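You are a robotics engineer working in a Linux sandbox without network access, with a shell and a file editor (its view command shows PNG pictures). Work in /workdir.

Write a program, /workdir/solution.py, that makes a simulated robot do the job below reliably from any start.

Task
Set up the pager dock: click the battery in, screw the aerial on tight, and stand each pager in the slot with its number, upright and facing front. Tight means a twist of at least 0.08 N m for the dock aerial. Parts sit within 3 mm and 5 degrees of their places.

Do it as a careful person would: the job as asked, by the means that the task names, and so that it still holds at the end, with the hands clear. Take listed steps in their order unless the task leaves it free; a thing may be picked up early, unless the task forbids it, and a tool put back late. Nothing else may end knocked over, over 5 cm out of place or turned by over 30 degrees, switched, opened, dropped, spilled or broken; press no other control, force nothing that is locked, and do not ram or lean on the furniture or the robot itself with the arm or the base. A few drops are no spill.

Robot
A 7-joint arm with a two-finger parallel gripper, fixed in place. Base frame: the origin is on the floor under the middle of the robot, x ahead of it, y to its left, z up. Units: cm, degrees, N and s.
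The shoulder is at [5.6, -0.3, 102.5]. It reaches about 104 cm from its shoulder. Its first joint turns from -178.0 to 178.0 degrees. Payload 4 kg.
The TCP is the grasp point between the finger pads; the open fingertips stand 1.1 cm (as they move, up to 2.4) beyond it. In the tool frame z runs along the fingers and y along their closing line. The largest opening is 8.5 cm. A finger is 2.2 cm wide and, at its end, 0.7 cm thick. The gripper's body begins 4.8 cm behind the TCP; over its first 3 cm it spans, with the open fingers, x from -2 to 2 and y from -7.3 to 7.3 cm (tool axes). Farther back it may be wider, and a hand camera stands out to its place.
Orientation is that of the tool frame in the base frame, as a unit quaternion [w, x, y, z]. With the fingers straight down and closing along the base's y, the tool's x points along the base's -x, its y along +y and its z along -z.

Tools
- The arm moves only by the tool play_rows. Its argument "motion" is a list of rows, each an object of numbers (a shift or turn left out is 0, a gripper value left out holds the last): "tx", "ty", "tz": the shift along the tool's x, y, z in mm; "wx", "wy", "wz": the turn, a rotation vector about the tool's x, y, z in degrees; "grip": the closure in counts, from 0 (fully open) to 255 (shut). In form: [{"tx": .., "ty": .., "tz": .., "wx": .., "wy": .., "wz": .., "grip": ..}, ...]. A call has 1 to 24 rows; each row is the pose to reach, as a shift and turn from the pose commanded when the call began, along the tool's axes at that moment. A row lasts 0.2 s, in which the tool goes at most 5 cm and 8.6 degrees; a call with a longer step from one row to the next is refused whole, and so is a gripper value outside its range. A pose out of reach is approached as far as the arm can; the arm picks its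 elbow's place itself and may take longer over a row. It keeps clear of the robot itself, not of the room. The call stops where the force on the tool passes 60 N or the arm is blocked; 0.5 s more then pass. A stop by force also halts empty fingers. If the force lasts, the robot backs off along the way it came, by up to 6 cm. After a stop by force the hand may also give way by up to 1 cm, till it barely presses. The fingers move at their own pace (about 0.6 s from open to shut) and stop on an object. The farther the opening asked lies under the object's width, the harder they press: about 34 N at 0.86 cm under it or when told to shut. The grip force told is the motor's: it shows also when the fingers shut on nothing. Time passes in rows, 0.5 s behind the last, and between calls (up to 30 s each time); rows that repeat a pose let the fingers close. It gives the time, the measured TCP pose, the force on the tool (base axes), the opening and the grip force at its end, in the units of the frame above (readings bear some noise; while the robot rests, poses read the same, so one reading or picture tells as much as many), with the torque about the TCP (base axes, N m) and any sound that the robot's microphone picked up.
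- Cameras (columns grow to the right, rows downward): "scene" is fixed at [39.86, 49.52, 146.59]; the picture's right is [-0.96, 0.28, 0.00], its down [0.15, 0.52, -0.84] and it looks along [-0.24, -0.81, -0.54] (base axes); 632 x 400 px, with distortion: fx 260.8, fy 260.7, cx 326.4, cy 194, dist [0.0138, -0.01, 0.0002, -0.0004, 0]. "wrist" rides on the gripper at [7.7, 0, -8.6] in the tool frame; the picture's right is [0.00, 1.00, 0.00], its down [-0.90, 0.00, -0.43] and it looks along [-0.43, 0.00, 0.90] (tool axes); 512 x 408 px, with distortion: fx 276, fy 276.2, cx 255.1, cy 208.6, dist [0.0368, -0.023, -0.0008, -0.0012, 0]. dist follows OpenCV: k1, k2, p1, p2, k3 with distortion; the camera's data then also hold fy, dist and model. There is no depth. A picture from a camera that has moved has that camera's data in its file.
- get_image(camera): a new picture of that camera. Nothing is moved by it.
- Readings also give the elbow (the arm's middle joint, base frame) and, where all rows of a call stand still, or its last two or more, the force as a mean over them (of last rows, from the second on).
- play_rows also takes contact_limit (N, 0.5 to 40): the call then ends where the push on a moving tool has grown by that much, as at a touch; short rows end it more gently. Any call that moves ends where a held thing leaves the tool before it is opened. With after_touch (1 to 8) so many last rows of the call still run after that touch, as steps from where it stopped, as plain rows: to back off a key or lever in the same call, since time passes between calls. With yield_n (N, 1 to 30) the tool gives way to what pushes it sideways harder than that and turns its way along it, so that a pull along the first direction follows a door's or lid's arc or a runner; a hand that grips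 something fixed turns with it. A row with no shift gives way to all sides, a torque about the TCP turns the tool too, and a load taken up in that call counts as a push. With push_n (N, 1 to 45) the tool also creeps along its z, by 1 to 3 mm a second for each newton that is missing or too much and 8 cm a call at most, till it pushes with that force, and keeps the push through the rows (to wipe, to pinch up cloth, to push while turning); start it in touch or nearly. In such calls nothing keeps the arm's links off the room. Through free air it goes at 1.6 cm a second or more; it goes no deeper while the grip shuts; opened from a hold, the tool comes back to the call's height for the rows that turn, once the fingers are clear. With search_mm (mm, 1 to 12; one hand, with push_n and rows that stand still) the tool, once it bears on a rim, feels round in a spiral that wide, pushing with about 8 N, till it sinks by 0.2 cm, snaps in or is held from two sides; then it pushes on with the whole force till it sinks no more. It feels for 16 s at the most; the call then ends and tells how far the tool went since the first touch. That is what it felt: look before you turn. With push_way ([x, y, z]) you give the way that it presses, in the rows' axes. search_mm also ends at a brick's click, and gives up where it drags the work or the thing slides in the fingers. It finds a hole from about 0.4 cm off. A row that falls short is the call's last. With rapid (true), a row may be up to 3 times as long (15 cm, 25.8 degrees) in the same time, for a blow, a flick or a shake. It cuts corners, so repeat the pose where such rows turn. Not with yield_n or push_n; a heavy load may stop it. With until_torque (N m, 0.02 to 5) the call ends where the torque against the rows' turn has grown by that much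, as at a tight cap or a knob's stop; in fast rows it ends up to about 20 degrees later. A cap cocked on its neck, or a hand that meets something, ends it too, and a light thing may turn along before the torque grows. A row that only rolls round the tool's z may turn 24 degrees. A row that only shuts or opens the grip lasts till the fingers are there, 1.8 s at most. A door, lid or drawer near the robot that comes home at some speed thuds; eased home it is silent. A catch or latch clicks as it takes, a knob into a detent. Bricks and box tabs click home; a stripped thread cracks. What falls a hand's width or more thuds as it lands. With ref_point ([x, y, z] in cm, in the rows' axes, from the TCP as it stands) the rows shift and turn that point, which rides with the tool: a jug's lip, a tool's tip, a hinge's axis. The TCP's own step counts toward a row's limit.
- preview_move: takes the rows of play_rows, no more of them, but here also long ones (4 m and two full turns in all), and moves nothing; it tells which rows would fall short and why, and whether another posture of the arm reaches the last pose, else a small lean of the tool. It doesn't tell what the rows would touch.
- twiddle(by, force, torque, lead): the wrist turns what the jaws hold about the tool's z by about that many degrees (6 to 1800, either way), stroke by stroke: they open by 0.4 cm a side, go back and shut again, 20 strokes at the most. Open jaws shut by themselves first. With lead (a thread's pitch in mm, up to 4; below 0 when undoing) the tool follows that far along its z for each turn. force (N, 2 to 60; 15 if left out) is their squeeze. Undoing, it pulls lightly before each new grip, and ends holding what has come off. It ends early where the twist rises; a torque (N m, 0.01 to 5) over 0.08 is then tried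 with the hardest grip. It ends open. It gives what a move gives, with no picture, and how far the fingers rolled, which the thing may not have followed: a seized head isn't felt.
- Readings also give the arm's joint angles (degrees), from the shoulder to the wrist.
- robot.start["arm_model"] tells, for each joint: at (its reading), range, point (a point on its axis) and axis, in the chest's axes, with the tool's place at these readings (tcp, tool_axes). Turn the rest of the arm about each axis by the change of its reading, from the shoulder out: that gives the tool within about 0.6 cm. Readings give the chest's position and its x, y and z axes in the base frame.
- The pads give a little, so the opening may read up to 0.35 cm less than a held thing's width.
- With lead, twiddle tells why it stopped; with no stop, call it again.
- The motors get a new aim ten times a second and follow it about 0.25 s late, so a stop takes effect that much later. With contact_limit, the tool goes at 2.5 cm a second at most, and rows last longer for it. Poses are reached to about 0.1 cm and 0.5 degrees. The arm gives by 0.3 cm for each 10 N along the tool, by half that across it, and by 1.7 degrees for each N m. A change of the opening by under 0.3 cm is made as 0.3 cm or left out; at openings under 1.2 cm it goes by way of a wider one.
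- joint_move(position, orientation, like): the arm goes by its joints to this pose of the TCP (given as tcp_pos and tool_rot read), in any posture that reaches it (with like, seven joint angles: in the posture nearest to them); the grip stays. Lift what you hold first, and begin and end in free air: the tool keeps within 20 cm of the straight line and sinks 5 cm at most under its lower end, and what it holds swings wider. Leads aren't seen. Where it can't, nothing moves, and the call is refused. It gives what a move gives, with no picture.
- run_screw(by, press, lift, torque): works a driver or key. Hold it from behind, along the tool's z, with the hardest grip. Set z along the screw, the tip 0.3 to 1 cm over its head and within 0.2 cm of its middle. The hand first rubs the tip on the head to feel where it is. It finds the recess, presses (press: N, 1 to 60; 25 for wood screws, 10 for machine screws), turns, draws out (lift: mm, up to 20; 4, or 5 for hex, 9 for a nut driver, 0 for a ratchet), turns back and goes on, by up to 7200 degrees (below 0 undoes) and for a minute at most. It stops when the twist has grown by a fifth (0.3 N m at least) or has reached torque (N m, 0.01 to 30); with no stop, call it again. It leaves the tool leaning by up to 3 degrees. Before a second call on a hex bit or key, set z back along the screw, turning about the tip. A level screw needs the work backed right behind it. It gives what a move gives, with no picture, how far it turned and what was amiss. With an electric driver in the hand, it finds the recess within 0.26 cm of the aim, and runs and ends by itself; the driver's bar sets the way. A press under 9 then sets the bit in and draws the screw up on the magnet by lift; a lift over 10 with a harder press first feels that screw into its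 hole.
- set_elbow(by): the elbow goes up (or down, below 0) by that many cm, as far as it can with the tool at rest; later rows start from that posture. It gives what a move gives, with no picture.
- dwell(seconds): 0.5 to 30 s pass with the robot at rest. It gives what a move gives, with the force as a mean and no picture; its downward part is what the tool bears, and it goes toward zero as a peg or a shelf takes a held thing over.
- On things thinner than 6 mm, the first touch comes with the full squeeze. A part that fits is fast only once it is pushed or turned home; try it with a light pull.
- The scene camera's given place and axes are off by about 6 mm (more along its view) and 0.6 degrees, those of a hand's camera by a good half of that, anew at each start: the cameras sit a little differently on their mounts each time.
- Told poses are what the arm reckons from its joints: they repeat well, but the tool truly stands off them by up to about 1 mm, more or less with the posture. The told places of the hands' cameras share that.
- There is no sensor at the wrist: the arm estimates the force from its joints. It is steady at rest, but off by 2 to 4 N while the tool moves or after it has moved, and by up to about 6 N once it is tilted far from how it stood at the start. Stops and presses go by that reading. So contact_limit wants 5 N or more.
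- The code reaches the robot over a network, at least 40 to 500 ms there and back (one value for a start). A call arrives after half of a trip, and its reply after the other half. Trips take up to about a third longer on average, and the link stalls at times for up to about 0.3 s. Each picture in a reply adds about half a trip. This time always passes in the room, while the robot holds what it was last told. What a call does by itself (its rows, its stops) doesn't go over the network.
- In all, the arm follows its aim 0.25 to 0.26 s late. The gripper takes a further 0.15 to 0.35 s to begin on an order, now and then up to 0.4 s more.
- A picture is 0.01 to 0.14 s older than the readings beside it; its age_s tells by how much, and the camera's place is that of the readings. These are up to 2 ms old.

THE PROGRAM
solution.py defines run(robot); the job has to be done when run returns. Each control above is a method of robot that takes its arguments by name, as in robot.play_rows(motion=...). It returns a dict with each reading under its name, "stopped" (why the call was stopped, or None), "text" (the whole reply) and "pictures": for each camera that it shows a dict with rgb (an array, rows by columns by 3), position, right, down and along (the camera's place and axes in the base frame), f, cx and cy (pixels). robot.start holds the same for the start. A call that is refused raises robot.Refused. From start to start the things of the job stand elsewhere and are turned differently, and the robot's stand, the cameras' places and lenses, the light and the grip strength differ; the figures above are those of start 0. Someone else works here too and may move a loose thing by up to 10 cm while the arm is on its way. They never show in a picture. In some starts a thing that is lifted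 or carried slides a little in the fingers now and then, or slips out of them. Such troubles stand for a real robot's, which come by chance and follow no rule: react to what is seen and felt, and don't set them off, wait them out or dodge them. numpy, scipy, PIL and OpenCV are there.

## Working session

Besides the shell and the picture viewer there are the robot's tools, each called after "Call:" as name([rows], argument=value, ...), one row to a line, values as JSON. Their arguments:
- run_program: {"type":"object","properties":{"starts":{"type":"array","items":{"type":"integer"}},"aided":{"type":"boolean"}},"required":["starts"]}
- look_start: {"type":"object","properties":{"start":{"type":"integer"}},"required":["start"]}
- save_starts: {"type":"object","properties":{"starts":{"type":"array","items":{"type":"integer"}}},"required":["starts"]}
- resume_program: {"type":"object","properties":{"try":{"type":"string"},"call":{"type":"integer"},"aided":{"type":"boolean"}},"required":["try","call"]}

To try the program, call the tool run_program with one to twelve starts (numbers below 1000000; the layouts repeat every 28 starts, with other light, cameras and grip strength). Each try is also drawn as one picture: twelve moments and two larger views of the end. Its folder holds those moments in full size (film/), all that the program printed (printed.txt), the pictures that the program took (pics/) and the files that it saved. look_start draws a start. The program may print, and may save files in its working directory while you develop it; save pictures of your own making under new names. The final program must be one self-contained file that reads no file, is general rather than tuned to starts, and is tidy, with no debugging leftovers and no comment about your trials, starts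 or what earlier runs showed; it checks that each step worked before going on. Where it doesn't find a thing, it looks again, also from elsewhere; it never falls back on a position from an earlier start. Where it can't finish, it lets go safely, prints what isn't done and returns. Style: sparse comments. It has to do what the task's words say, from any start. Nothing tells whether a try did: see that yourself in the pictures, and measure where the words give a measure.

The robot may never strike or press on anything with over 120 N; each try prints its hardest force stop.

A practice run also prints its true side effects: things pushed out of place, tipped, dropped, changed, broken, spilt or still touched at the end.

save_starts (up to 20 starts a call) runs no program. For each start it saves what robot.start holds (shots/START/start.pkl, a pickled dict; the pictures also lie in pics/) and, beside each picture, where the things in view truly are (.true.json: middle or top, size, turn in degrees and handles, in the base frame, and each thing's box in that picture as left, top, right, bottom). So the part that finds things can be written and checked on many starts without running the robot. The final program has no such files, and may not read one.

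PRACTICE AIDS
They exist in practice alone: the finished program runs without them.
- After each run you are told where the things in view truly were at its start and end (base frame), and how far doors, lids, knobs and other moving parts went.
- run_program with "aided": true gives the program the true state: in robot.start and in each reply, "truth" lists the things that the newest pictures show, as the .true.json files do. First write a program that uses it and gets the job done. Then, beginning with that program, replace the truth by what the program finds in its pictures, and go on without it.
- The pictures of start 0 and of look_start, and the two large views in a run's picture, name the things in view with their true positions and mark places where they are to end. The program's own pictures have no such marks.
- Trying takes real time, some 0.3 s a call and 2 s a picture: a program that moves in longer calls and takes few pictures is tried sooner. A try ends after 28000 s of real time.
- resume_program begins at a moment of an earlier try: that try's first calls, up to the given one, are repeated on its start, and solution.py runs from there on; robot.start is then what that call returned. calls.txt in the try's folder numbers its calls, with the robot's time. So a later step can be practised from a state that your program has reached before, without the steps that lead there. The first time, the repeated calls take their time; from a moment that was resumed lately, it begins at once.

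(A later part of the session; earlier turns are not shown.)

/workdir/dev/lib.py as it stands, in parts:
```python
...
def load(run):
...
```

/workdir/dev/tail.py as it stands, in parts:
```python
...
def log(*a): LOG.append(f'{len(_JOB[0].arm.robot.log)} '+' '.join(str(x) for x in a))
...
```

```bash
cd /workdir; cat src/g_world.py src/b_arm.py
```

```text
# ---------------------------------------------------------------- what is known of the table

Grasp = namedtuple("Grasp", "G width cost final")  # G: the tool's pose in the part's frame
Move = namedtuple("Move", "grasp to final")
SPARES = (1.5, 1.1, 0.7)  # how much wider than a part the fingers open
HOVER = 7.0
AMPLE = 3.0
UNSEEN_HEIGHT = 25


def pinches(frame, width, level, spots, leans, cost=0.0, final=False):
    """Grasps that close along the frame's x and come from its +z side, the fingertips down to the level."""
    grasps = []
    for (k, y), lean, flip in itertools.product(enumerate(spots), leans, (0, 180)):
        corner = 1.1 * np.sin(np.radians(lean))
        tips = frame @ shift(0, y - corner, level + abs(corner)) @ turn(x=-lean) @ HAND_DOWN @ turn(z=flip)
        grasps.append(Grasp(tips @ shift(z=-tip_reach(width)), width, cost + 0.3 * k + abs(lean) / 40, final))
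    return grasps


class Part:
    """A thing to be put in. Its seats are poses on the dock; it meets their rim when it is `lead` above them."""

    def __init__(self, name, boxes, shape, coat, grasps, rests, seats, lead):
        self.name, self.boxes, self.shape, self.coat, self.grasps = name, boxes, shape, coat, grasps
        self.rests, self.seats, self.lead = rests, seats, lead
        self.points = skin(boxes, 0.75)
        self.T, self.sure, self.seated, self.done, self.failed, self.drags = None, False, False, False, [], 0
        self.number, self.orient = None, lambda views, T: T  # orient: chooses among poses of the same outline


def pager(number):
    over, slot = turn(y=180), shift(*SLOTS[number], PLATE_TOP + 4.6) @ turn(x=90)
    grasps = pinches(np.eye(4), 4.5, -0.5, (1.5, 3.0, 0.2), (25, 30, 35, 40, 45, 55), final=True)
    grasps += pinches(np.eye(4), 4.5, -0.5, (0, 2.5, -2.5, 3.8, -3.8), (0, 15, -15, -30, -45))
    grasps += pinches(over, 4.5, -0.5, (1.5, 3.0), (30, 40, 50, 60), 0.5, final=True)
    grasps += pinches(over, 4.5, -0.5, (0, 2.5, -2.5, 3.8, -3.8), (0, 20, -20, -40))
    grasps += pinches(turn(x=-90), 4.5, 2.4, (0,), (0, 20, -20), 1.0, final=True)
    grasps += pinches(turn(x=90), 4.5, 2.4, (0,), (0, 25, -25), 1.0)
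    grasps += [g for s in (90, -90) for g in pinches(turn(y=s), 1.5, -0.3, (2.0,), (0, 30, 45, 60), 1.0)]
    grasps = [g._replace(cost=g.cost + g.final * (abs(unit(apply(g.G, LENS))[2]) < GRAZING)) for g in grasps]
    rests = [shift(z=0.75), shift(z=0.75) @ over, shift(z=2.25) @ turn(y=90), shift(z=2.25) @ turn(y=-90), shift(z=4.6) @ turn(x=90)]
    part = Part(f"pager {number}", PAGER_BOXES, pager_shape, PAGER_COAT, grasps, rests, [slot], SLEEVE_TOP - PLATE_TOP)
    part.number = number
    return part


def battery():
    grasps = []
    for yaw, width in ((0, 5.5), (90, 3.5)):
        grasps += pinches(turn(z=yaw), width, -0.15, (0,), (0, 12, -12, 22, -22, 32, -32), (width - 3.5) / 5, True)
        for side in (0, 180):
            grasps += pinches(turn(x=side) @ turn(z=yaw), width, -0.8, (0,), (0, 30, -30, 45, -45, 60, -60), 0.2)
    rests = [shift(z=1.1), shift(z=1.75) @ turn(x=90), shift(z=1.75) @ turn(x=-90), shift(z=1.1) @ turn(x=180)]
    part = Part("battery", BATTERY_BOXES, battery_shape, BATTERY_COAT, grasps, rests, [shift(*BAY, PLATE_TOP + 1.1)], BAY_TOP - PLATE_TOP)
    part.orient = by_lettering
    return part


def aerial():
    spins = [turn(z=a) for a in range(0, 360, 30)]
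    grasps = [g for R in spins[:6] for g in pinches(R, 2.2, 0.35, (0,), (0, 15, -15, 30, -30, 45, -45), final=True)]
    grasps += pinches(turn(x=90), 2.2, -0.62, (1.1,), (0, -20, -40))
    grasps += pinches(turn(x=90), 2.2, -0.62, (1.8,), (12, 20, 28, 35, 45, 55))
    seats = [shift(*STUD, THREAD[0]) @ R for R in spins]
    part = Part("aerial", AERIAL_BOXES, aerial_shape, AERIAL_COAT, grasps, [np.eye(4), AERIAL_LYING], seats, STUD_TOP - THREAD[0])
    part.orient = lambda views, T: T @ turn(z=heading(T[2]) + 90)
    return part


@functools.lru_cache(None)
def hand_points(width):
    """Points on the hand and the wrist, and the margin that each is to keep."""
    wrist = [box((-4.5, 4.5), (-4.5, 4.5), (-36, -16))]
    groups = ((finger_boxes(width), 0.6, 0.1), (knuckle_boxes(width), 1.1, 0.25), (HAND_BODY, 1.3, 0.5), (wrist, 2.3, 0.8))
    points = [skin(boxes, step) for boxes, step, _ in groups]
    points[-1][:, :2] = 4.6 * unit(points[-1][:, :2])
    margins = np.repeat([g[2] for g in groups], [len(p) for p in points])
    points = np.concatenate(points)
    outer = box_distance(points, [b for g in groups for b in g[0]]) > -0.05
    return points[outer], margins[outer]


class World:
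    def __init__(self, unknown_below):
        self.unknown_below, self.table, self.dock, self.clutter, self.ground = unknown_below, None, None, None, None
        self.battery, self.aerial = battery(), aerial()
        self.pagers = {n: pager(n) for n in SLOTS}
        self.parts = [self.battery, self.aerial, *self.pagers.values()]

    def solids(self, *skip):
        groups = [placed(p.T, p.boxes) for p in self.parts if p.T is not None and p not in skip]
        return groups + ([placed(self.dock, DOCK_BOXES)] if self.dock is not None else [])

    def boxes(self, *skip):
        return [b for group in self.solids(*skip) for b in group]

    def things(self, *skip):
        return [b for group in self.solids(*skip)[:-1] for b in group]

    def dark(self, *skip):
        """The boxes of all that stands out from the table and from the dock's plate."""
        return self.things(*skip) + placed(self.dock, DOCK_BOXES[1:-1])

    def map_room(self, views, points):
        """Points above the table count as solid down to it; so does all that is far from its bare top, save in front."""
        size, things = (140, 140, 48), self.boxes()
        self.corner = np.r_[self.dock[:2, 3] - 70, self.table]
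        X = self.corner + np.moveaxis(np.indices((*size[:2], 1)), 0, -1)[:, :, 0]
        taken = box_distance(X, things) < 1.5
        seen, bare = bare_top(views, X, ~taken & (box_distance(X, placed(self.dock, DOCK_BOXES)) < 8))
        patches = ndimage.label(ndimage.binary_opening(bare | taken, np.ones((3, 3))))[0]
        top = patches == patches[70, 70]
        self.ground = ndimage.distance_transform_edt(top) - ndimage.distance_transform_edt(~top)
        span = cv2.fillConvexPoly(np.zeros(top.shape, np.uint8), cv2.convexHull(cv2.findNonZero(np.uint8(top))), 1)
        known = seen & (ndimage.distance_transform_edt(~ndimage.binary_fill_holes(top)) < np.where(span, 2.5, 4.5)) | taken
        height = np.where(known | (apply(inv(self.dock), X)[..., 1] < -10), 0, UNSEEN_HEIGHT)
        points = dense(points[box_distance(points[:, :3], things) > 1.2])
        cells = np.round(points - self.corner).astype(int)
        cells = cells[((cells >= 0) & (cells < size)).all(1)]
        np.maximum.at(height, (cells[:, 0], cells[:, 1]), cells[:, 2] + 1)
        self.clutter = ndimage.distance_transform_edt(np.arange(size[2]) >= height[..., None]).astype(np.float32)
        self.unknown_below = -np.inf

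    def footing(self, X):
        """How far within the table's bare top points lie, seen from above."""
        cells = (X - self.corner).reshape(-1, 3)[:, :2].T
        return ndimage.map_coordinates(self.ground, cells, order=1, mode="nearest").reshape(X.shape[:-1])

    def may_lie(self, X, view):
        steep = unit(view.eye - X)[2] > 0.65
        return steep and (self.ground is None or self.footing(X) > -2.5 and self.distance(X + UP, *self.parts) > 0)

    def distance(self, X, *skip):
        """From points to the nearest thing on the table."""
        flat = X.reshape(-1, 3)
        d = np.minimum(flat[:, 2] - self.unknown_below, 3 * AMPLE)
        if self.clutter is not None:
            d = np.minimum(d, ndimage.map_coordinates(self.clutter, (flat - self.corner).T, order=1, mode="nearest") - 1.2)
        for boxes in self.solids(*skip):
            reach = np.linalg.norm(boxes[0][1]) + 2 * AMPLE + 2
            near = np.flatnonzero(((flat - boxes[0][0][:3, 3]) ** 2).sum(1) < reach ** 2)
            d[near] = np.minimum(d[near], box_distance(flat[near], boxes))
        return d.reshape(X.shape[:-1])

    def room(self, poses, width, *skip, load=None):
        """The clearance that the hand, with its load of points, has to spare at each pose."""
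        points, margins = hand_points(round(width, 1))
        if load is not None:
            points, margins = np.r_[points, load], np.r_[margins, np.zeros(len(load))]
        X = apply(np.reshape(poses, (-1, 4, 4)), points)
        spare = self.distance(X, *skip) - margins
        if self.table is not None:
            above = X[..., 2] - self.table - margins
            spare = np.minimum(spare, np.where((margins > 0.2) | (above < 0), above, AMPLE))
        return spare.min(1)


class Planner:
    """Chooses grasps, and resting places on the way where one grasp won't do."""

    def __init__(self, world, kin):
        self.world, self.kin = world, kin

    def strain(self, poses):
        """How awkward each pose is for the arm (inf: out of reach, or a link meets something)."""
        q, cost = self.kin.postures(poses)
        best = cost.argmin(1)
        rows = np.arange(len(best))
        links = self.kin.links(q[rows, best])[1]
        return np.where(self.world.distance(links[:, 4:16]).min(1) > 6, cost[rows, best], np.inf)

    def passage(self, starts, ends):
        """The cost, beyond their own strain, of going from each of the poses to its end."""
        (p, a), (q, b) = self.kin.postures(starts), self.kin.postures(ends)
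        a, b = [np.minimum(c, 99) - np.minimum(c, 99).min(1, keepdims=True) for c in (a, b)]
        p, q = p[:, :, None], q[:, None]
        way = (np.abs(p - q).max(-1) / 140) ** 2 + 3 * (p[..., 5] * q[..., 5] < 0)
        return np.minimum((a[:, :, None] + b[:, None] + way).min((1, 2)), 4)

    def rate(self, part, T, grasps):
        """The cost of coming down on, or leaving, the part at T with each grasp."""
        poses = np.array([T @ g.G for g in grasps]).reshape(-1, 4, 4)
        cost = np.where(poses[:, 2, 2] < -0.25, 0.0, np.inf)
        live = np.flatnonzero(np.isfinite(cost))
        if len(live):
            cost[live] = np.maximum(self.strain(poses[live]), self.strain(raised(poses[live], HOVER)))
        for width in {g.width for g in grasps}:
            for spare, h in ((SPARES[-1], 0), (0, 0), (SPARES[-1], 2), (SPARES[-1], 4.5), (SPARES[-1], HOVER)):
                live = [i for i, g in enumerate(grasps) if g.width == width and cost[i] < 6]
                if live:
                    room = self.world.room(raised(poses[live], h), width + spare, part)
                    cost[live] += np.where(room > 0.8 * (h == HOVER), np.maximum(0, 1 - room / (0.8 + 1.7 * (h == HOVER))) * 0.7, np.inf)
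        for F in part.failed:
            cost += 1.5 * ((np.linalg.norm((poses - F)[:, :3, 3], axis=1) < 4) & (np.linalg.norm((poses - F)[:, :3, :3], axis=(1, 2)) < 0.45))
        return np.where(cost < 6, cost, np.inf)

    def opening(self, part, T, width):
        """The widest opening for which there is room on the way down to the tool pose T."""
        poses = [raised(T, h) for h in (0, 2, 4.5, HOVER)]
        return next((width + s for s in SPARES if self.world.room(poses, width + s, part).min() > 0.1), width + SPARES[-1])

    def spots(self, part, rest):
        """Free places where the part can rest on the table, the handiest first."""
        world = self.world
        grid = itertools.product(range(-30, 31, 3), range(-24, 19, 3), [0], [0], [0], range(0, 360, 30))
        poses = world.dock @ nudge(list(grid)) @ rest
        poses = poses[world.footing(apply(poses, skin(part.boxes, 2.3))).min(1) > 1.5]
        room = world.distance(apply(poses, skin(part.boxes, 2.3)), part).min(1)
        poses, room = poses[room > 1.5], room[room > 1.5]
        effort = np.array([np.dot(apart(part.T, S), (0.03, 0.004)) for S in poses]) + np.maximum(0, 1 - room / 4)
        return [(effort[i], poses[i]) for i in np.argsort(effort)]

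    def stopovers(self, part, ahead, wanted, thorough=False):
        """The cost from holding the part with each wanted grasp to its seat, with one more stop on the table, and that stop."""
        grasps, bias = part.grasps, np.array([g.cost for g in part.grasps])
        costs, stops = np.full(len(grasps), np.inf), [None] * len(grasps)
        for k, rest in enumerate(part.rests):
            upper = [(rest @ g.G)[2, 2] < -0.35 and apply(rest @ g.G, hand_points(g.width)[0])[:, 2].min() > 0 for g in grasps]
            first = np.array([j for j in wanted if upper[j]][:30], int)
            then = [j for j in np.argsort(ahead + bias) if upper[j] and np.isfinite(ahead[j])][:14]
            spots, hits = self.spots(part, rest) if len(first) and then else [], 0
            for effort, S in spots[:60] + spots[60::max(1, len(spots) // 150) | 1]:
                onward = (self.rate(part, S, [grasps[j] for j in then]) + (ahead + bias)[then]).min()
                if np.isfinite(onward):
                    cost = self.rate(part, S, [grasps[j] for j in first]) + onward + effort + 1 + 2 * (k > 0)
                    for j, c in zip(first, cost):
                        costs[j], stops[j] = min((costs[j], stops[j]), (c, S), key=lambda f: f[0])
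                    hits += np.isfinite(cost).any()
                if hits >= 25:
                    break
            if hits >= 25 and not thorough:
                break
        return costs, stops

    def next_move(self, part, regrasps=0):
        """The grasp to take now, and the part's next pose: in its seat, or on the table. None if it is hemmed in."""
        grasps, bias = part.grasps, np.array([g.cost for g in part.grasps])
        here = self.rate(part, part.T, grasps) + bias
        finals = [i for i, g in enumerate(grasps) if g.final]
        seats = [self.world.dock @ S for S in part.seats]
        there = np.full((len(seats), len(grasps)), np.inf)
        there[:, finals] = [self.rate(part, S, [grasps[i] for i in finals]) for S in seats]
        if not np.isfinite(there).any():
            raise Cramped(f"no room for the hand at the place for the {part.name}")
        if not np.isfinite(here).any():
            return None
        K, I = np.unravel_index(np.argsort((here + there).ravel())[:120], there.shape)
        held = np.array([g.G for g in grasps])
        costs = (here + there)[K, I] + self.passage(part.T @ held[I], np.array(seats)[K] @ held[I])
        k, i, direct, ahead = K[costs.argmin()], I[costs.argmin()], costs.min(), there.min(0)
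        for _ in range(3 * (direct > 6)):
            costs, stops = self.stopovers(part, ahead, np.argsort(here)[:np.isfinite(here).sum()])
            for j in np.flatnonzero(np.isfinite(costs)):
                costs[j] += self.passage(part.T @ held[j], stops[j] @ held[j])[0]
            j = (here + costs).argmin()
            if here[j] + costs[j] < direct + 3 - 2 * regrasps and not within(part.T, stops[j], 1.5, 10):
                return Move(grasps[j], stops[j], False)
            if np.isfinite(direct):
                break
            ahead = np.minimum(ahead, self.stopovers(part, ahead, [j for j in np.argsort(bias) if np.isinf(ahead[j])], True)[0])
        return Move(grasps[i], part.seats[k], True) if np.isfinite(direct) else None

    def poking(self, part, *shifts):
        """Tool poses with the shut fingertips on the middle of a part, and the cost of each, with its shifted twins."""
        X = apply(part.T, part.points)
        middle = X.mean(0)
        top = np.r_[middle[:2], X[np.linalg.norm((X - middle)[:, :2], axis=1) < 1, 2].max()]
        leans = np.repeat([0, 12, 24], 12)
        tools = np.array([shift(*top) @ turn(z=30 * k) @ turn(x=lean) @ HAND_DOWN @ shift(z=-tip_reach(0) - lean / 50)
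                          for k, lean in enumerate(leans)])
        poses = [raised(tools, HOVER), tools, *(D @ tools for D in shifts)]
        return tools, leans / 20 + sum(np.where(self.world.room(T, 0, part) > 0, self.strain(T), np.inf) for T in poses)

    def poke(self, part):
        tools, cost = self.poking(part)
        if not np.isfinite(cost).any():
            raise Cramped(f"no room for the hand at the {part.name}")
        return tools[cost.argmin()]

    def drag(self, part):
        """Tool poses between which the shut fingertips, bearing on a hemmed-in part, draw it clear."""
        world, X = self.world, apply(part.T, part.points)
        least, ways = min(world.distance(X, part).min(), 0.2) - 0.15, []
        for angle, length in itertools.product(range(0, 360, 20), (2.5, 4, 6)):
            way = length * turn(z=angle)[:3, 0]
            room = world.distance(X + np.linspace(0, 1, 9)[:, None, None] * way, part).min(1)
            if room.min() > least and world.footing(X + way).min() > min(world.footing(X).min(), 2):
                ways.append((length / 6 - min(room[-1], 2), shift(*way)))
        for _, D in sorted(ways, key=lambda f: f[0])[:12 * (part.drags < 5)]:
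            tools, cost = self.poking(part, D)
            if np.isfinite(cost).any() and np.isfinite(self.rate(part, D @ part.T, part.grasps)).any():
                return tools[cost.argmin()], D @ tools[cost.argmin()]
        raise Cramped(f"no room for the hand at the {part.name}")

    def stroke(self, part):
        """Tool poses, 15 degrees apart, for one clockwise stroke on the aerial."""
        grasps, best = pinches(np.eye(4), 2.2, 0.4, (0,), (0, 10, 20, 30, 40)), (np.inf, None)
        spins = [self.world.dock @ part.seats[0] @ turn(z=-a) for a in range(0, 360, 15)]
        costs = np.array([self.rate(part, S, grasps) for S in spins]) + [g.cost for g in grasps]
        for (steps, extra), k in itertools.product(((6, 0), (4, 1), (2, 3)), range(len(spins))):
            run = (k + np.arange(steps + 1)) % len(spins)
            cost = costs[run].max(0) + extra
            best = min(best, (cost.min(), [spins[j] @ grasps[cost.argmin()].G for j in run]), key=lambda f: f[0])
        if best[1] is None:
            raise Trouble("no room to turn the aerial")
        return best[1]
# ---------------------------------------------------------------- the arm and its hand

FULL_OPEN = 8.5
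LENS = (7.7, 0, -8.6)
GIVE = 0.015  # cm per N, across the tool
HAND_DOWN = pose([[0, 1, 0], [1, 0, 0], [0, 0, -1]])  # fingers down, closing along x, camera towards +y
HAND_BODY = [box((-2, 2), (-4.3, 4.3), (-8, -4.8)), box((-3.8, 3.8), (-4.3, 4.3), (-16, -8)),
             box((3.8, 10.2), (-2.3, 2.3), (-12.6, -10)), box((6.4, 9.4), (-2.3, 2.3), (-10, -8.1)),
             box((-5.5, -3.8), (-2, 2), (-12.4, -8.3)), box((3.8, 8.2), (-4.8, 4.8), (-18, -14.5))]


def tip_reach(width):
    """How far the fingertips stand beyond the TCP."""
    return 1.1 + 0.93 * (np.sqrt(5.715 ** 2 - (width / 2 - 0.5) ** 2) - 4.31)


def finger_boxes(width):
    w, t = width / 2, tip_reach(width)
    return [box((-1.1, 1.1), (s * w, s * (w + thick)), (t - a, t - b))
            for s in (-1, 1) for thick, a, b in ((0.75, 0.8, 0), (1.4, 4.2, 0.8))]


def knuckle_boxes(width):
    w, t = width / 2, tip_reach(width)
    return [b for s in (-1, 1) for b in (box((-2, 2), (s * max(w - 1, 0.85), s * (w + 3.1)), (-4.8, t - 4.2)),
                                         box((-1.7, 1.7), (s * 4.3, s * max(w + 3.1, 6.6)), (-9.5, -4.8)))]


class Kinematics:
    SWIVELS = np.array([0, 12, -12, 25, -25, 40, -40, 60, -60])

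    def __init__(self, start):
        model, C = start["arm_model"], np.array(start["chest axes"]).T
        self.zero = np.array(model["at"])
        self.low, self.high = np.array(model["range"]).T
        self.points = np.array(model["point"]) @ C.T + start["chest position"]
        self.axes = unit(np.array(model["axis"]) @ C.T)
        self.tool = pose(Rotation.from_matrix(C @ np.array(model["tool_axes"]).T).as_matrix(),
                         C @ model["tcp"] + start["chest position"])
        self.shoulder = self.points[1]
        self.wrist = apply(inv(self.tool), self.points[5]) * UP

    def forward(self, q):
        """Tool poses, joint places and joint axes for rows of joint angles."""
        q = np.atleast_2d(q)
        R, t = np.tile(np.eye(3), (len(q), 1, 1)), np.zeros((len(q), 3))
        P, A = np.empty((2, len(q), 7, 3))
        for i, a in enumerate(np.radians(q - self.zero).T):
            P[:, i], A[:, i] = R @ self.points[i] + t, R @ self.axes[i]
            K = np.cross(np.eye(3), self.axes[i])
            R = R @ (np.eye(3) + np.sin(a)[:, None, None] * K + (1 - np.cos(a))[:, None, None] * (K @ K))
            t = P[:, i] - R @ self.points[i]
        T = np.tile(np.eye(4), (len(q), 1, 1))
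        T[:, :3, :3], T[:, :3, 3] = R, t
        return T @ self.tool, P, A

    def postures(self, T):
        """Elbow-up joint angles for each pose, and how awkward each is (inf: out of reach)."""
        T = np.repeat(np.reshape(T, (-1, 4, 4)), len(self.SWIVELS), 0)
        goal = T[:, :3, :3] @ self.wrist + T[:, :3, 3]
        q = np.zeros((len(T), 7))
        q[:, 0], q[:, 1], q[:, 3] = heading((goal - self.points[0]).T), 15, 90
        q[:, 2] = np.resize(self.SWIVELS, len(T))
        free = [0, 1, 3]
        for _ in range(10):
            T0, P, A = self.forward(q)
            miss = goal - P[:, 5]
            J = np.cross(A[:, free], P[:, 5:6] - P[:, free])
            step = np.linalg.solve(J @ J.transpose(0, 2, 1) + 2 * np.eye(3), J @ miss[..., None])[..., 0]
            q[:, free] += np.clip(np.degrees(step), -25, 25)
            q[:, 3] = np.clip(q[:, 3], 5, 170)
        T0, P, A = self.forward(q)
        B = np.stack([np.cross(A[:, 5], A[:, 4]), A[:, 5], A[:, 4]], -1)
        M = B.transpose(0, 2, 1) @ T[:, :3, :3] @ T0[:, :3, :3].transpose(0, 2, 1) @ B
        q[:, 4:] = np.degrees([np.arctan2(M[:, 1, 2], M[:, 0, 2]), np.arccos(np.clip(M[:, 2, 2], -1, 1)),
                               np.arctan2(M[:, 2, 1], -M[:, 2, 0])]).T
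        q = wrap(np.stack([q, q * [1, 1, 1, 1, 1, -1, 1] + [0, 0, 0, 0, 180, 0, 180]], 1))
        room = np.minimum(q - self.low, self.high - q)
        cost = (np.abs(q[..., 2]) / 60 + np.abs(q[..., 4]) / 150 + np.maximum(0, 1 - np.abs(q[..., 5]) / 22) * 2
                + (np.maximum(0, 1 - room / [20, 20, 20, 12, 30, 15, 25]) ** 2).sum(-1) * 3
                + np.maximum(0, 1 - q[..., 3] / 35) * 3)
        cost[(room.min(-1) < 3) | (np.linalg.norm(goal - P[:, 5], axis=1) > 0.2)[:, None]] = np.inf
        q = q.reshape(-1, 2 * len(self.SWIVELS), 7)
        return q, cost.reshape(q.shape[:2]) + np.interp(self.bend(q), (6, 10, 18), (9, 2, 0))[:, None]

    @staticmethod
    def bend(postures):
        """How far each pose is from straightening the shoulder and the wrist at once, where the arm lurches."""
        return np.hypot(postures[:, 0, 1], postures[:, 0, 5])

    def near(self, T, q):
        """The joint angles nearest to q that put the tool at T."""
        for _ in range(20):
            (now,), (P,), (A,) = self.forward(q)
            v = offset(now, T)
            miss = np.r_[now[:3, :3] @ v[:3], 20 * now[:3, :3] @ np.radians(v[3:])]
            J = np.c_[np.cross(A, now[:3, 3] - P), 20 * A].T
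            q = q + np.clip(np.degrees(J.T @ np.linalg.solve(J @ J.T + np.eye(6), miss)), -10, 10)
        return q

    def links(self, q):
        """Tool poses, and points along the middle of the arm's links."""
        T, P, _ = self.forward(q)
        flange = T[:, :3, 3] - 17 * T[:, :3, 2]
        spans = ((P[:, 1], P[:, 3], 8), (P[:, 3], P[:, 5], 8), (P[:, 5], flange, 5))
        return T, np.concatenate([np.linspace(a, b, n, axis=1) for a, b, n in spans], 1)
```

```bash
cd /workdir; ls runs | tail -30; cat dev/tail.py; cat dev/tw2.py; head -c 3000 runs/024*122*/calls.txt
```

```text
022_start13
022_start22
022_start26
022_start27
023_start100
023_start101
023_start102
023_start103
023_start104
023_start105
023_start106
023_start107
023_start108
023_start109
023_start110
023_start111
024_start100
024_start112
024_start113
024_start114
024_start115
024_start116
024_start117
024_start118
024_start119
024_start120
024_start121
024_start122
026_start122
026_start150

# ---- dev recorder
import pickle as _p, sys as _s, time as _t, traceback as _tb
class _Rec:
    def __init__(s,r): s._r=r; s.start=r.start; s.Refused=r.Refused; s.log=[]
    def __getattr__(s,n):
        def f(**k):
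            st=[x.name for x in _tb.extract_stack()[:-1]]; st=st[len(st)-st[::-1].index('run'):] if 'run' in st else st[-4:]
            try: r=getattr(s._r,n)(**k)
            except s.Refused as e: s.log.append((n,k,{'refused':str(e)},st,None)); raise
            c=dict(r); c['pictures']={a:{x:y for x,y in p.items() if x!='rgb'} for a,p in r.get('pictures',{}).items()}
            j=_JOB[0] if _JOB else None
            state=j and n=='get_image' and dict(mount=j.arm.mount,lens=j.arm.lens,dock=j.world.dock,table=j.world.table,held=j.held and j.held.name,hold=j.hold,width=j.arm.width,parts={p.name:p.T for p in j.world.parts})
            s.log.append((n,k,c,st,state)); return r
        return f
LOG=[]
def log(*a): LOG.append(f'{len(_JOB[0].arm.robot.log)} '+' '.join(str(x) for x in a))
np.set_printoptions(suppress=True,linewidth=200)
_JOB=[]; _init=Job.__init__
def _i(s,r): _init(s,r); _JOB.append(s)
Job.__init__=_i
_run=run
def run(robot):
    r=_Rec(robot); t=_t.process_time()
    try: _run(r)
    except Exception: print(_tb.format_exc()[-600:])
    finally:
        st=dict(robot.start); st['pictures']={a:{x:y for x,y in p.items() if x!='rgb'} for a,p in st['pictures'].items()}
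        _p.dump((st,r.log),open('log.pkl','wb')); print('cpu',round(_t.process_time()-t)); open('log.txt','w').write('\n'.join(LOG)+'\n')
import pickle,sys,glob,numpy as np
np.set_printoptions(suppress=True,linewidth=250,precision=2)
for d in sorted(x for a in sys.argv[1:] for x in glob.glob(f'/workdir/runs/{a}*/log.pkl')):
    st,L=pickle.load(open(d,'rb')); rows=[];cur=None;W=[];F=[];Q=[]
    for n,a,r,stack,s in L:
        if stack[-2:]==['tighten','steer'] or stack[-3:-1]==['tighten','steer']:
            m=a['motion']
            if 'grip' in m[0]:
                if m[0]['grip']==255: cur=[]; gf=r['gripper_force']; q=r['tool_rot']; W.append(r['width']); Q.append(r['joint angles'])
                elif cur: rows.append(np.mean(cur)); k=len(cur); cur=None
            elif cur is not None: cur.append(r['torque'][2]); F.append(np.linalg.norm(r['wrist_force']))
    if not rows: continue
    b=np.median(rows[:14])
    print(d.split('/')[3][-8:],'grip %.0f'%gf,'lean %.0f'%np.degrees(np.arccos(min(1,2*(q[1]**2+q[2]**2)-1))),'k',k,'n',len(rows),'w %.2f'%np.mean(W),'F %.1f'%np.mean(F),'b %.2f sd %.2f'%(b,np.std(rows[:14])),np.array(rows[14:30])-b,np.int32(Q[0]),*([np.int32(Q[-1])] if len(rows)>25 else []))
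1 1.9 s play_rows
2 2.9 s play_rows
```

```bash
cd /workdir; cat runs/024_start122/printed.txt; cat runs/026_start122/printed.txt | head -40; cat runs/026_start150/printed.txt | head -40; python dev/tw2.py 023 024 022 021 | cut -c1-250
```

```text
Stopped: the arm stopped in row 2: the arm was blocked (arm near the robot's body).
Not done: battery, aerial, pager 1, pager 2, pager 3, pager 4, pager 5, pager 6, pager 7, pager 8.
cpu 0
[80.9  6.5  0.1 83.5  0.  90.  99.2] [ 11.62  35.73 113.31]
4 every row is in reach
8 every row is in reach
False [80.9  6.5  0.1 83.5  0.  90.  99.2] None
it found no way there; nothing moved
it found no way there; nothing moved
it found no way there; nothing moved
it found no way there; nothing moved
[113.4 -30.7  67.4  86.6  29.  104.1 138.6] [ 37.61   1.71 116.09]
4 every row is in reach
8 every row is in reach
False [113.4 -30.7  67.4  86.6  29.  104.1 138.6] None
it found no way there; nothing moved
it found no way there; nothing moved
it found no way there; nothing moved
it found no way there; nothing moved
_start11 grip 37 lean 3 k 3 n 18 w 2.18 F 3.5 b -0.03 sd 0.05 [-0.02  0.07  0.28  0.28] [-40  42   0  58   0  79  -4]
_start12 grip 40 lean 2 k 3 n 18 w 2.18 F 3.2 b -0.05 sd 0.04 [0.01 0.08 0.17 0.21] [-51  42   0  58   0  79 -54]
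_start13 grip 42 lean 10 k 3 n 18 w 2.18 F 2.3 b 0.14 sd 0.02 [-0.02  0.22  0.37  0.38] [-50  44  -1  55  -7  73  50]
_start22 grip 42 lean 20 k 3 n 18 w 2.20 F 2.8 b 0.10 sd 0.06 [0.03 0.11 0.28 0.45] [-88  48  -2  48 -16  71  60]
_start26 grip 32 lean 20 k 3 n 18 w 2.18 F 2.9 b -0.07 sd 0.05 [0.03 0.06 0.25 0.2 ] [-49  46  -3  53 -13  66  52]
_start27 grip 44 lean 20 k 3 n 18 w 2.17 F 2.7 b -0.10 sd 0.04 [0.   0.21 0.4  0.47] [-57  48   0  49 -17  72  61]
start100 grip 38 lean 10 k 3 n 18 w 2.16 F 3.5 b -0.11 sd 0.04 [-0.01  0.17  0.4   0.37] [-49  44   0  56  -7  73  51]
start101 grip 41 lean 20 k 3 n 18 w 2.20 F 1.9 b 0.00 sd 0.05 [0.04 0.1  0.4  0.36] [-57  48   0  49 -17  72  61]
start102 grip 38 lean 20 k 3 n 18 w 2.15 F 3.4 b 0.16 sd 0.08 [ 0.02 -0.03  0.11  0.21] [-54  47  -2  52 -15  68  57]
start103 grip 34 lean 20 k 3 n 18 w 2.16 F 2.4 b 0.01 sd 0.06 [-0.14  0.09  0.19  0.17] [-92  48  -1  48 -17  73  65]
start104 grip 41 lean 10 k 3 n 19 w 2.15 F 3.5 b -0.06 sd 0.04 [ 0.   -0.01  0.07  0.19  0.16] [-49  43   1  56  -8  73  51]
start105 grip 31 lean 30 k 3 n 18 w 2.16 F 3.7 b 0.17 sd 0.04 [0.04 0.11 0.3  0.32] [-56  51  -2  48 -24  64  63]
start106 grip 36 lean 20 k 3 n 18 w 2.20 F 2.4 b 0.08 sd 0.04 [-0.03 -0.02  0.18  0.23] [-88  48  -1  48 -16  71  60]
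start107 grip 24 lean 20 k 3 n 18 w 2.20 F 2.5 b -0.17 sd 0.05 [0.13 0.12 0.14 0.18] [-57  48   0  48 -17  72  61]
start108 grip 43 lean 10 k 3 n 18 w 2.19 F 2.0 b -0.03 sd 0.05 [0.06 0.08 0.24 0.28] [-55  45  -1  53  -7  75  55]
start109 grip 33 lean 0 k 3 n 18 w 2.18 F 2.0 b -0.03 sd 0.03 [-0.03  0.04  0.27  0.23] [-45  42   0  58   0  79 121]
start110 grip 33 lean 20 k 3 n 18 w 2.19 F 4.1 b 0.03 sd 0.03 [0.01 0.   0.19 0.17] [-49  46  -2  53 -14  66  52]
start111 grip 38 lean 20 k 3 n 18 w 2.16 F 2.6 b -0.02 sd 0.04 [-0.04  0.09  0.31  0.27] [-57  48   0  49 -17  71  61]
start100 grip 38 lean 10 k 3 n 18 w 2.16 F 2.7 b -0.10 sd 0.05 [-0.01  0.09  0.33  0.46] [-49  44   0  55  -8  73  51]
start112 grip 40 lean 20 k 3 n 18 w 2.16 F 3.0 b 0.06 sd 0.03 [0.03 0.16 0.28 0.15] [-96  49   0  48 -18  74  70]
start113 grip 39 lean 10 k 3 n 18 w 2.21 F 2.6 b 0.11 sd 0.03 [0.07 0.06 0.19 0.14] [-54  45   0  53  -7  75  55]
start114 grip 32 lean 40 k 3 n 55 w 2.18 F 3.4 b -0.13 sd 0.04 [-0.05  0.1   0.14  0.12  0.09  0.11  0.02  0.09  0.14  0.01  0.09  0.02 -0.01  0.02  0.08  0.24] [-99  49  -1  52 -25  62  61] [-106   41  -15   76  -24   31   54]
start115 grip 34 lean 10 k 3 n 20 w 2.18 F 2.9 b 0.09 sd 0.05 [ 0.05 -0.01  0.15  0.08  0.19  0.21] [-50  44  -1  55  -6  73  50]
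start116 grip 33 lean 20 k 3 n 18 w 2.16 F 1.6 b 0.10 sd 0.05 [0.02 0.15 0.25 0.29] [-88  48  -2  48 -15  71  60]
start117 grip 37 lean 20 k 3 n 18 w 2.16 F 2.2 b -0.11 sd 0.05 [-0.01  0.12  0.34  0.32] [-92  48  -2  49 -16  72  65]
start118 grip 27 lean 10 k 3 n 18 w 2.17 F 2.9 b 0.22 sd 0.06 [-0.11  0.1   0.2   0.1 ] [-54  45   0  53  -8  75  56]
start119 grip 42 lean 10 k 3 n 18 w 2.19 F 2.0 b 0.22 sd 0.03 [0.06 0.07 0.2  0.17] [-45  43   0  56  -7  72  46]
start120 grip 31 lean 20 k 3 n 18 w 2.21 F 4.0 b 0.10 sd 0.03 [-0.01  0.16  0.28  0.26] [-92  48  -1  48 -17  73  65]
start121 grip 30 lean 20 k 3 n 18 w 2.15 F 2.3 b -0.13 sd 0.04 [0.05 0.08 0.1  0.17] [-92  48   0  49 -18  73  65]
```

```bash
cd /workdir; python - <<'E'
import pickle,glob,numpy as np
np.set_printoptions(suppress=True,linewidth=250,precision=2)
for s in sorted(glob.glob('shots/*/start.pkl'),key=lambda p:int(p.split('/')[1])):
    n=int(s.split('/')[1])
    if n<100: continue
    d=pickle.load(open(s,'rb'))
    print(n,n%28,d['tcp_pos'],d['joint angles'],d['elbow'],d['chest position'])
E
```

```text
122 10 [11.62, 35.73, 113.31] [80.9, 6.5, 0.1, 83.5, 0.0, 90.0, 99.2] [7.29, 4.6, 144.29] [0.02, -0.0, 102.48]
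123 11 [13.91, -34.98, 120.55] [-60.2, 7.0, 20.9, 70.0, -2.6, 103.5, -99.6] [8.21, -4.91, 144.2] [0.02, 0.01, 102.48]
124 12 [10.93, -36.0, 118.58] [-63.9, 7.1, 22.3, 73.6, -2.7, 99.8, -94.4] [7.89, -5.21, 144.22] [-0.0, 0.03, 102.49]
129 17 [40.46, -21.77, 113.35] [-12.7, 13.1, 26.6, 76.5, -6.0, 91.8, -141.4] [15.4, -2.8, 143.38] [0.01, 0.01, 102.46]
130 18 [13.18, -35.24, 113.27] [-78.4, 6.2, 0.2, 83.9, 0.1, 89.9, -101.2] [6.4, -4.6, 144.3] [0.0, 0.0, 102.49]
137 25 [36.39, -9.73, 122.08] [1.3, 1.7, 20.3, 72.7, -0.5, 105.6, -161.2] [7.51, -0.49, 144.5] [0.03, -0.02, 102.48]
150 10 [37.61, 1.71, 116.09] [113.4, -30.7, 67.4, 86.6, 29.0, 104.1, 138.6] [15.2, -18.91, 139.01] [0.01, -0.0, 102.46]
151 11 [18.64, -32.6, 119.7] [-50.6, 5.5, 21.3, 73.3, -2.0, 101.7, -108.8] [8.21, -3.62, 144.29] [0.01, -0.0, 102.49]
152 12 [44.08, -3.71, 113.37] [-134.5, -30.4, -86.8, 78.7, -31.1, 101.2, -138.5] [20.51, 16.4, 138.51] [0.0, 0.01, 102.49]
157 17 [16.31, -33.91, 117.41] [-50.9, 5.6, 25.8, 77.5, -2.4, 97.4, -103.7] [8.31, -3.79, 144.29] [-0.0, 0.0, 102.48]
158 18 [14.81, -34.58, 113.39] [-75.7, 5.7, 0.3, 84.3, -0.1, 89.9, -104.0] [6.49, -4.21, 144.29] [-0.02, -0.01, 102.48]
165 25 [27.92, -25.22, 113.31] [-46.6, 2.7, 2.8, 87.8, -0.1, 89.6, -130.3] [7.0, -1.78, 144.49] [-0.01, -0.01, 102.48]
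178 10 [37.56, -3.07, 118.67] [106.1, -29.6, 67.6, 81.3, 28.7, 108.4, 148.2] [12.49, -19.19, 139.41] [0.01, 0.0, 102.47]
179 11 [36.49, 9.13, 115.63] [118.1, -20.2, 75.1, 87.3, 19.7, 97.7, 138.9] [13.51, -11.81, 142.2] [-0.01, 0.0, 102.48]
180 12 [28.52, -24.56, 113.34] [-45.3, 2.5, 2.6, 87.9, -0.1, 89.6, -132.1] [6.89, -1.68, 144.5] [-0.0, -0.0, 102.48]
193 25 [32.76, -18.57, 120.51] [-11.6, 2.1, 25.0, 75.3, -1.0, 102.7, -143.6] [7.58, -0.92, 144.5] [-0.01, -0.01, 102.46]
206 10 [12.49, 35.51, 113.37] [79.4, 6.3, 0.0, 83.7, 0.0, 89.9, 100.7] [7.4, 4.39, 144.31] [0.0, -0.01, 102.49]
234 10 [8.18, 36.74, 113.31] [84.7, 7.4, -2.0, 82.5, 0.3, 90.1, 93.3] [7.0, 5.3, 144.2] [0.0, 0.0, 102.49]
262 10 [43.99, 4.84, 113.35] [-39.8, 20.4, -68.9, 78.6, 19.0, 93.6, 153.3] [16.2, -9.8, 142.1] [0.01, -0.01, 102.48]
290 10 [5.69, 37.19, 118.16] [90.5, 8.4, 0.2, 72.4, 0.0, 99.2, 89.7] [6.49, 6.2, 144.11] [-0.02, -0.01, 102.49]
```

```bash
cd /workdir; ls runs/026_start122 runs/025* ; cat runs/026_start122/calls.txt; tail -40 runs/026_start122/solution.py 2>/dev/null; ls -t dev | head
```

```text
runs/026_start122:
calls.txt
film
film.png
pics
printed.txt
solution.py
1 0.2 s preview_move
2 0.5 s preview_move
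3 0.9 s preview_move
4 1.3 s preview_move
                if cramped and isinstance(trouble, Cramped):
                    return
                cramped = isinstance(trouble, Cramped)

    def work(self):
        world = self.world
        self.survey()
        for part in 2 * ([world.battery, world.aerial] + [world.pagers[n] for n in (4, 8, 3, 7, 2, 6, 1, 5)]):
            self.place(part)
        self.travel(raised(self.arm.T, 8))


def run(robot):
    job = Job(robot)
    try:
        job.work()
    except Exception as error:
        print(f"Stopped: {error}.")
    job.withdraw()
    missing = [p.name for p in job.world.parts if not p.done]
    print(f"Not done: {', '.join(missing)}." if missing else "The dock is set up.")


def run(robot):
    job = Job(robot); arm = job.arm
    print(arm.q, arm.T[:3, 3])
    for h in (4, 8):
        print(h, robot.preview_move(motion=arm.rows([raised(arm.T, h)]))["text"][:200])
    job.world.unknown_below -= 1
    T = shift(40, 15, 135) @ turn(z=-90) @ HAND_DOWN
    print(job.travel(T), arm.q, arm.reply["stopped"])
    for eye, at in (((45, -5, 150), (0, 25, 160)), ((50, 10, 150), (0, 15, 130))):
        z = unit(np.subtract(at, eye) * 1.0); x = unit(np.cross(z, UP))
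        for s in (1, -1):
            T = pose(np.c_[s * x, s * np.cross(z, x), z], eye) @ inv(arm.lens)
            q = Rotation.from_matrix(T[:3, :3]).as_quat()
            try:
                arm.note(robot.joint_move(position=T[:3, 3].tolist(), orientation=[q[3], *q[:3]])); arm.look(); break
            except robot.Refused as e:
                print(e)
tw2.py
probe.py
src_024
pts.py
final_a.py
mk.sh
tail.py
src_022
lib.py
batfit.pyls: cannot access 'runs/025*': No such file or directory
```

View /workdir/runs/024_start122/film.png

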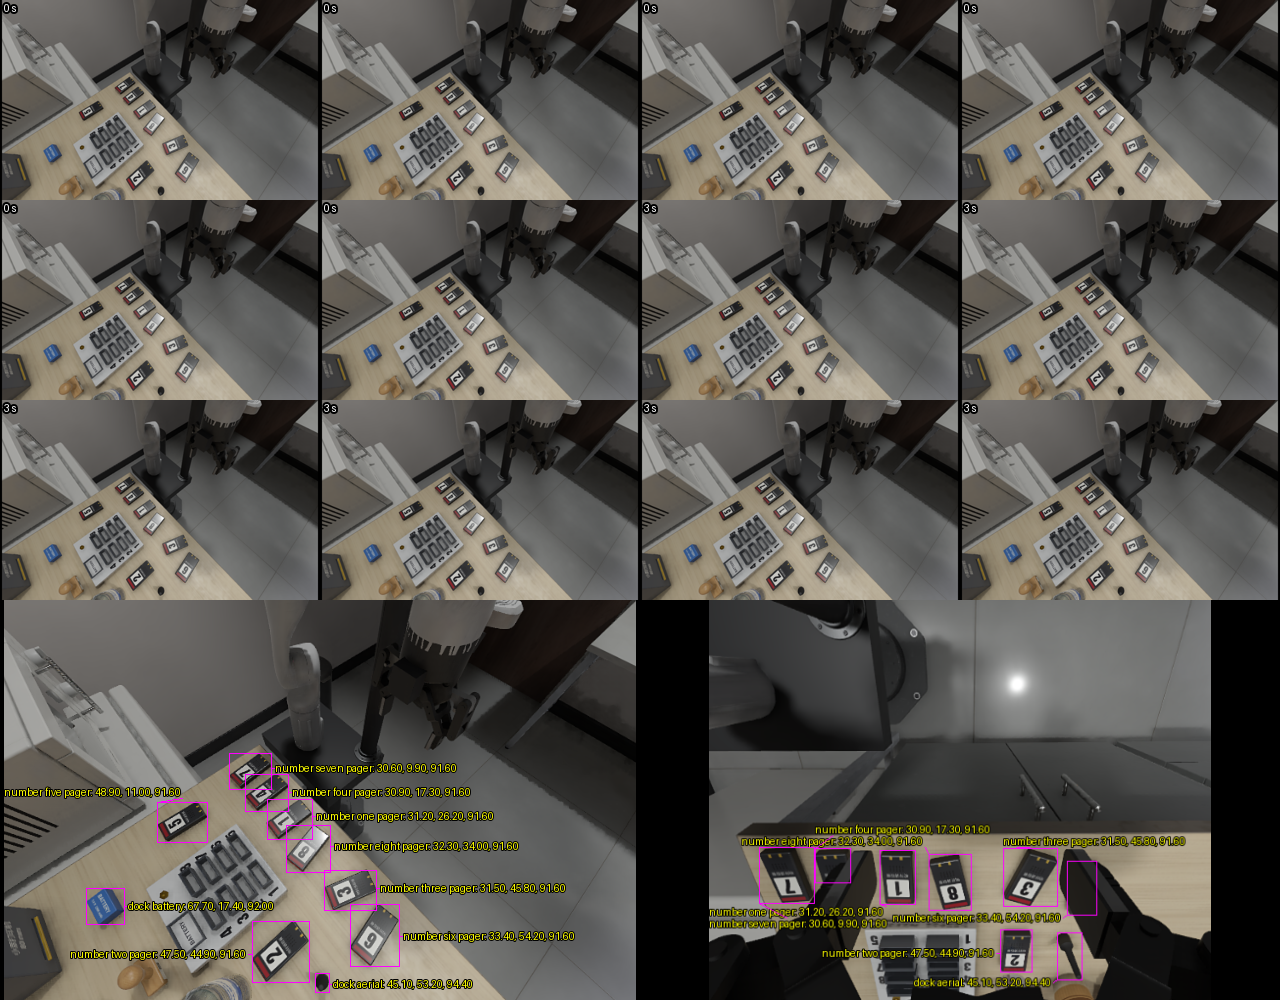

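```bash
cd /workdir; cat dev/probe.py | head -5; python - <<'E'
import pickle,glob,numpy as np
np.set_printoptions(suppress=True,linewidth=250,precision=2)
st,L=pickle.load(open('runs/024_start122/log.pkl','rb'))
for n,a,r,stack,s in L:
    print(n,a,stack); print(r.get('text'))
E
python - <<'E'
import pickle,glob,numpy as np,json
for n in (122,150,178,206,234,262,290,123,124):
    d=pickle.load(open(f'/workdir/shots/{n}/start.pkl','rb'))
    print(n,d['pictures']['scene']['position'])
    for f in glob.glob(f'/workdir/shots/{n}/pics/*scene*true.json'):
        t=json.load(open(f))
        t=t if isinstance(t,list) else t.get('things',t)
        print([ (x.get('name'),x.get('middle',x.get('top'))) for x in t if 'dock' in x.get('name','')][:1])
E
```

```text
def run(robot):
    job = Job(robot); arm = job.arm
    print(arm.q, arm.T[:3, 3])
play_rows {'motion': [{'tx': 0.0, 'ty': -0.039999960000187684, 'tz': -19.999960000040176, 'wx': 6.6592921290638345e-18, 'wy': 0.0, 'wz': 0.0}, {'tx': 0.0, 'ty': -0.07999992000023326, 'tz': -39.99992000008007, 'wx': 6.6592921290638345e-18, 'wy': 0.0, 'wz': 0.0}]} ['work', 'survey', 'find_dock', 'travel', '<genexpr>', 'by_joints', 'follow', 'glide']
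t: 1.9
tcp_pos: [11.6, 35.73, 115.02]
tool_rot: [0.0, 0.0, 1.0, 0.0]
wrist_force: [0.9, 1.0, 0.3]
torque: [-0.28, 0.11, 0.01]
width: 8.53
gripper_force: 0.0
joint angles: [69.2, 7.1, -13.7, 80.1, 1.6, 93.1, 97.4]
elbow: [8.29, 4.51, 144.29]
joints allow a turn about the tool's z of: [110.0, -80.0]
chest position: [0.02, -0.0, 102.48]
chest axes: [[1.0, 0.0, 0.0], [0.0, 1.0, 0.0], [0.0, 0.0, 1.0]]
stops so far: 1
stopped in row 2: the arm was blocked (arm near the robot's body); the commanded pose is now the measured one
play_rows {'motion': [{'grip': 0}]} ['withdraw', 'grip']
t: 2.9
tcp_pos: [11.6, 35.72, 114.97]
tool_rot: [0.0, 0.0, 1.0, -0.001]
wrist_force: [0.8, 0.9, 0.4]
mean force: [0.88, 0.88, 0.39]
torque: [-0.27, 0.1, 0.02]
width: 8.53
gripper_force: 0.2
joint angles: [69.2, 7.1, -13.7, 80.1, 1.6, 93.1, 97.4]
elbow: [8.31, 4.49, 144.21]
joints allow a turn about the tool's z of: [110.0, -80.0]
chest position: [0.02, -0.0, 102.48]
chest axes: [[1.0, 0.0, 0.0], [0.0, 1.0, 0.0], [0.0, 0.0, 1.0]]
stops so far: 1
122 [ 39.81  49.8  146.39]
[('dock battery', None)]
150 [  5.12  49.65 146.45]
[('dock battery', None)]
178 [  5.4   64.88 162.49]
[('dock battery', None)]
206 [  5.14  64.63 146.47]
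[('dock battery', None)]
234 [ 22.02  64.75 146.37]
[('dock battery', None)]
262 [ 22.05  49.71 146.39]
[('dock battery', None)]
290 [ 21.94  64.75 146.38]
[('dock battery', None)]
123 [  4.84  64.52 146.6 ]
[('dock battery', None)]
124 [ 22.06 -64.69 146.41]
[('dock battery', None)]
```

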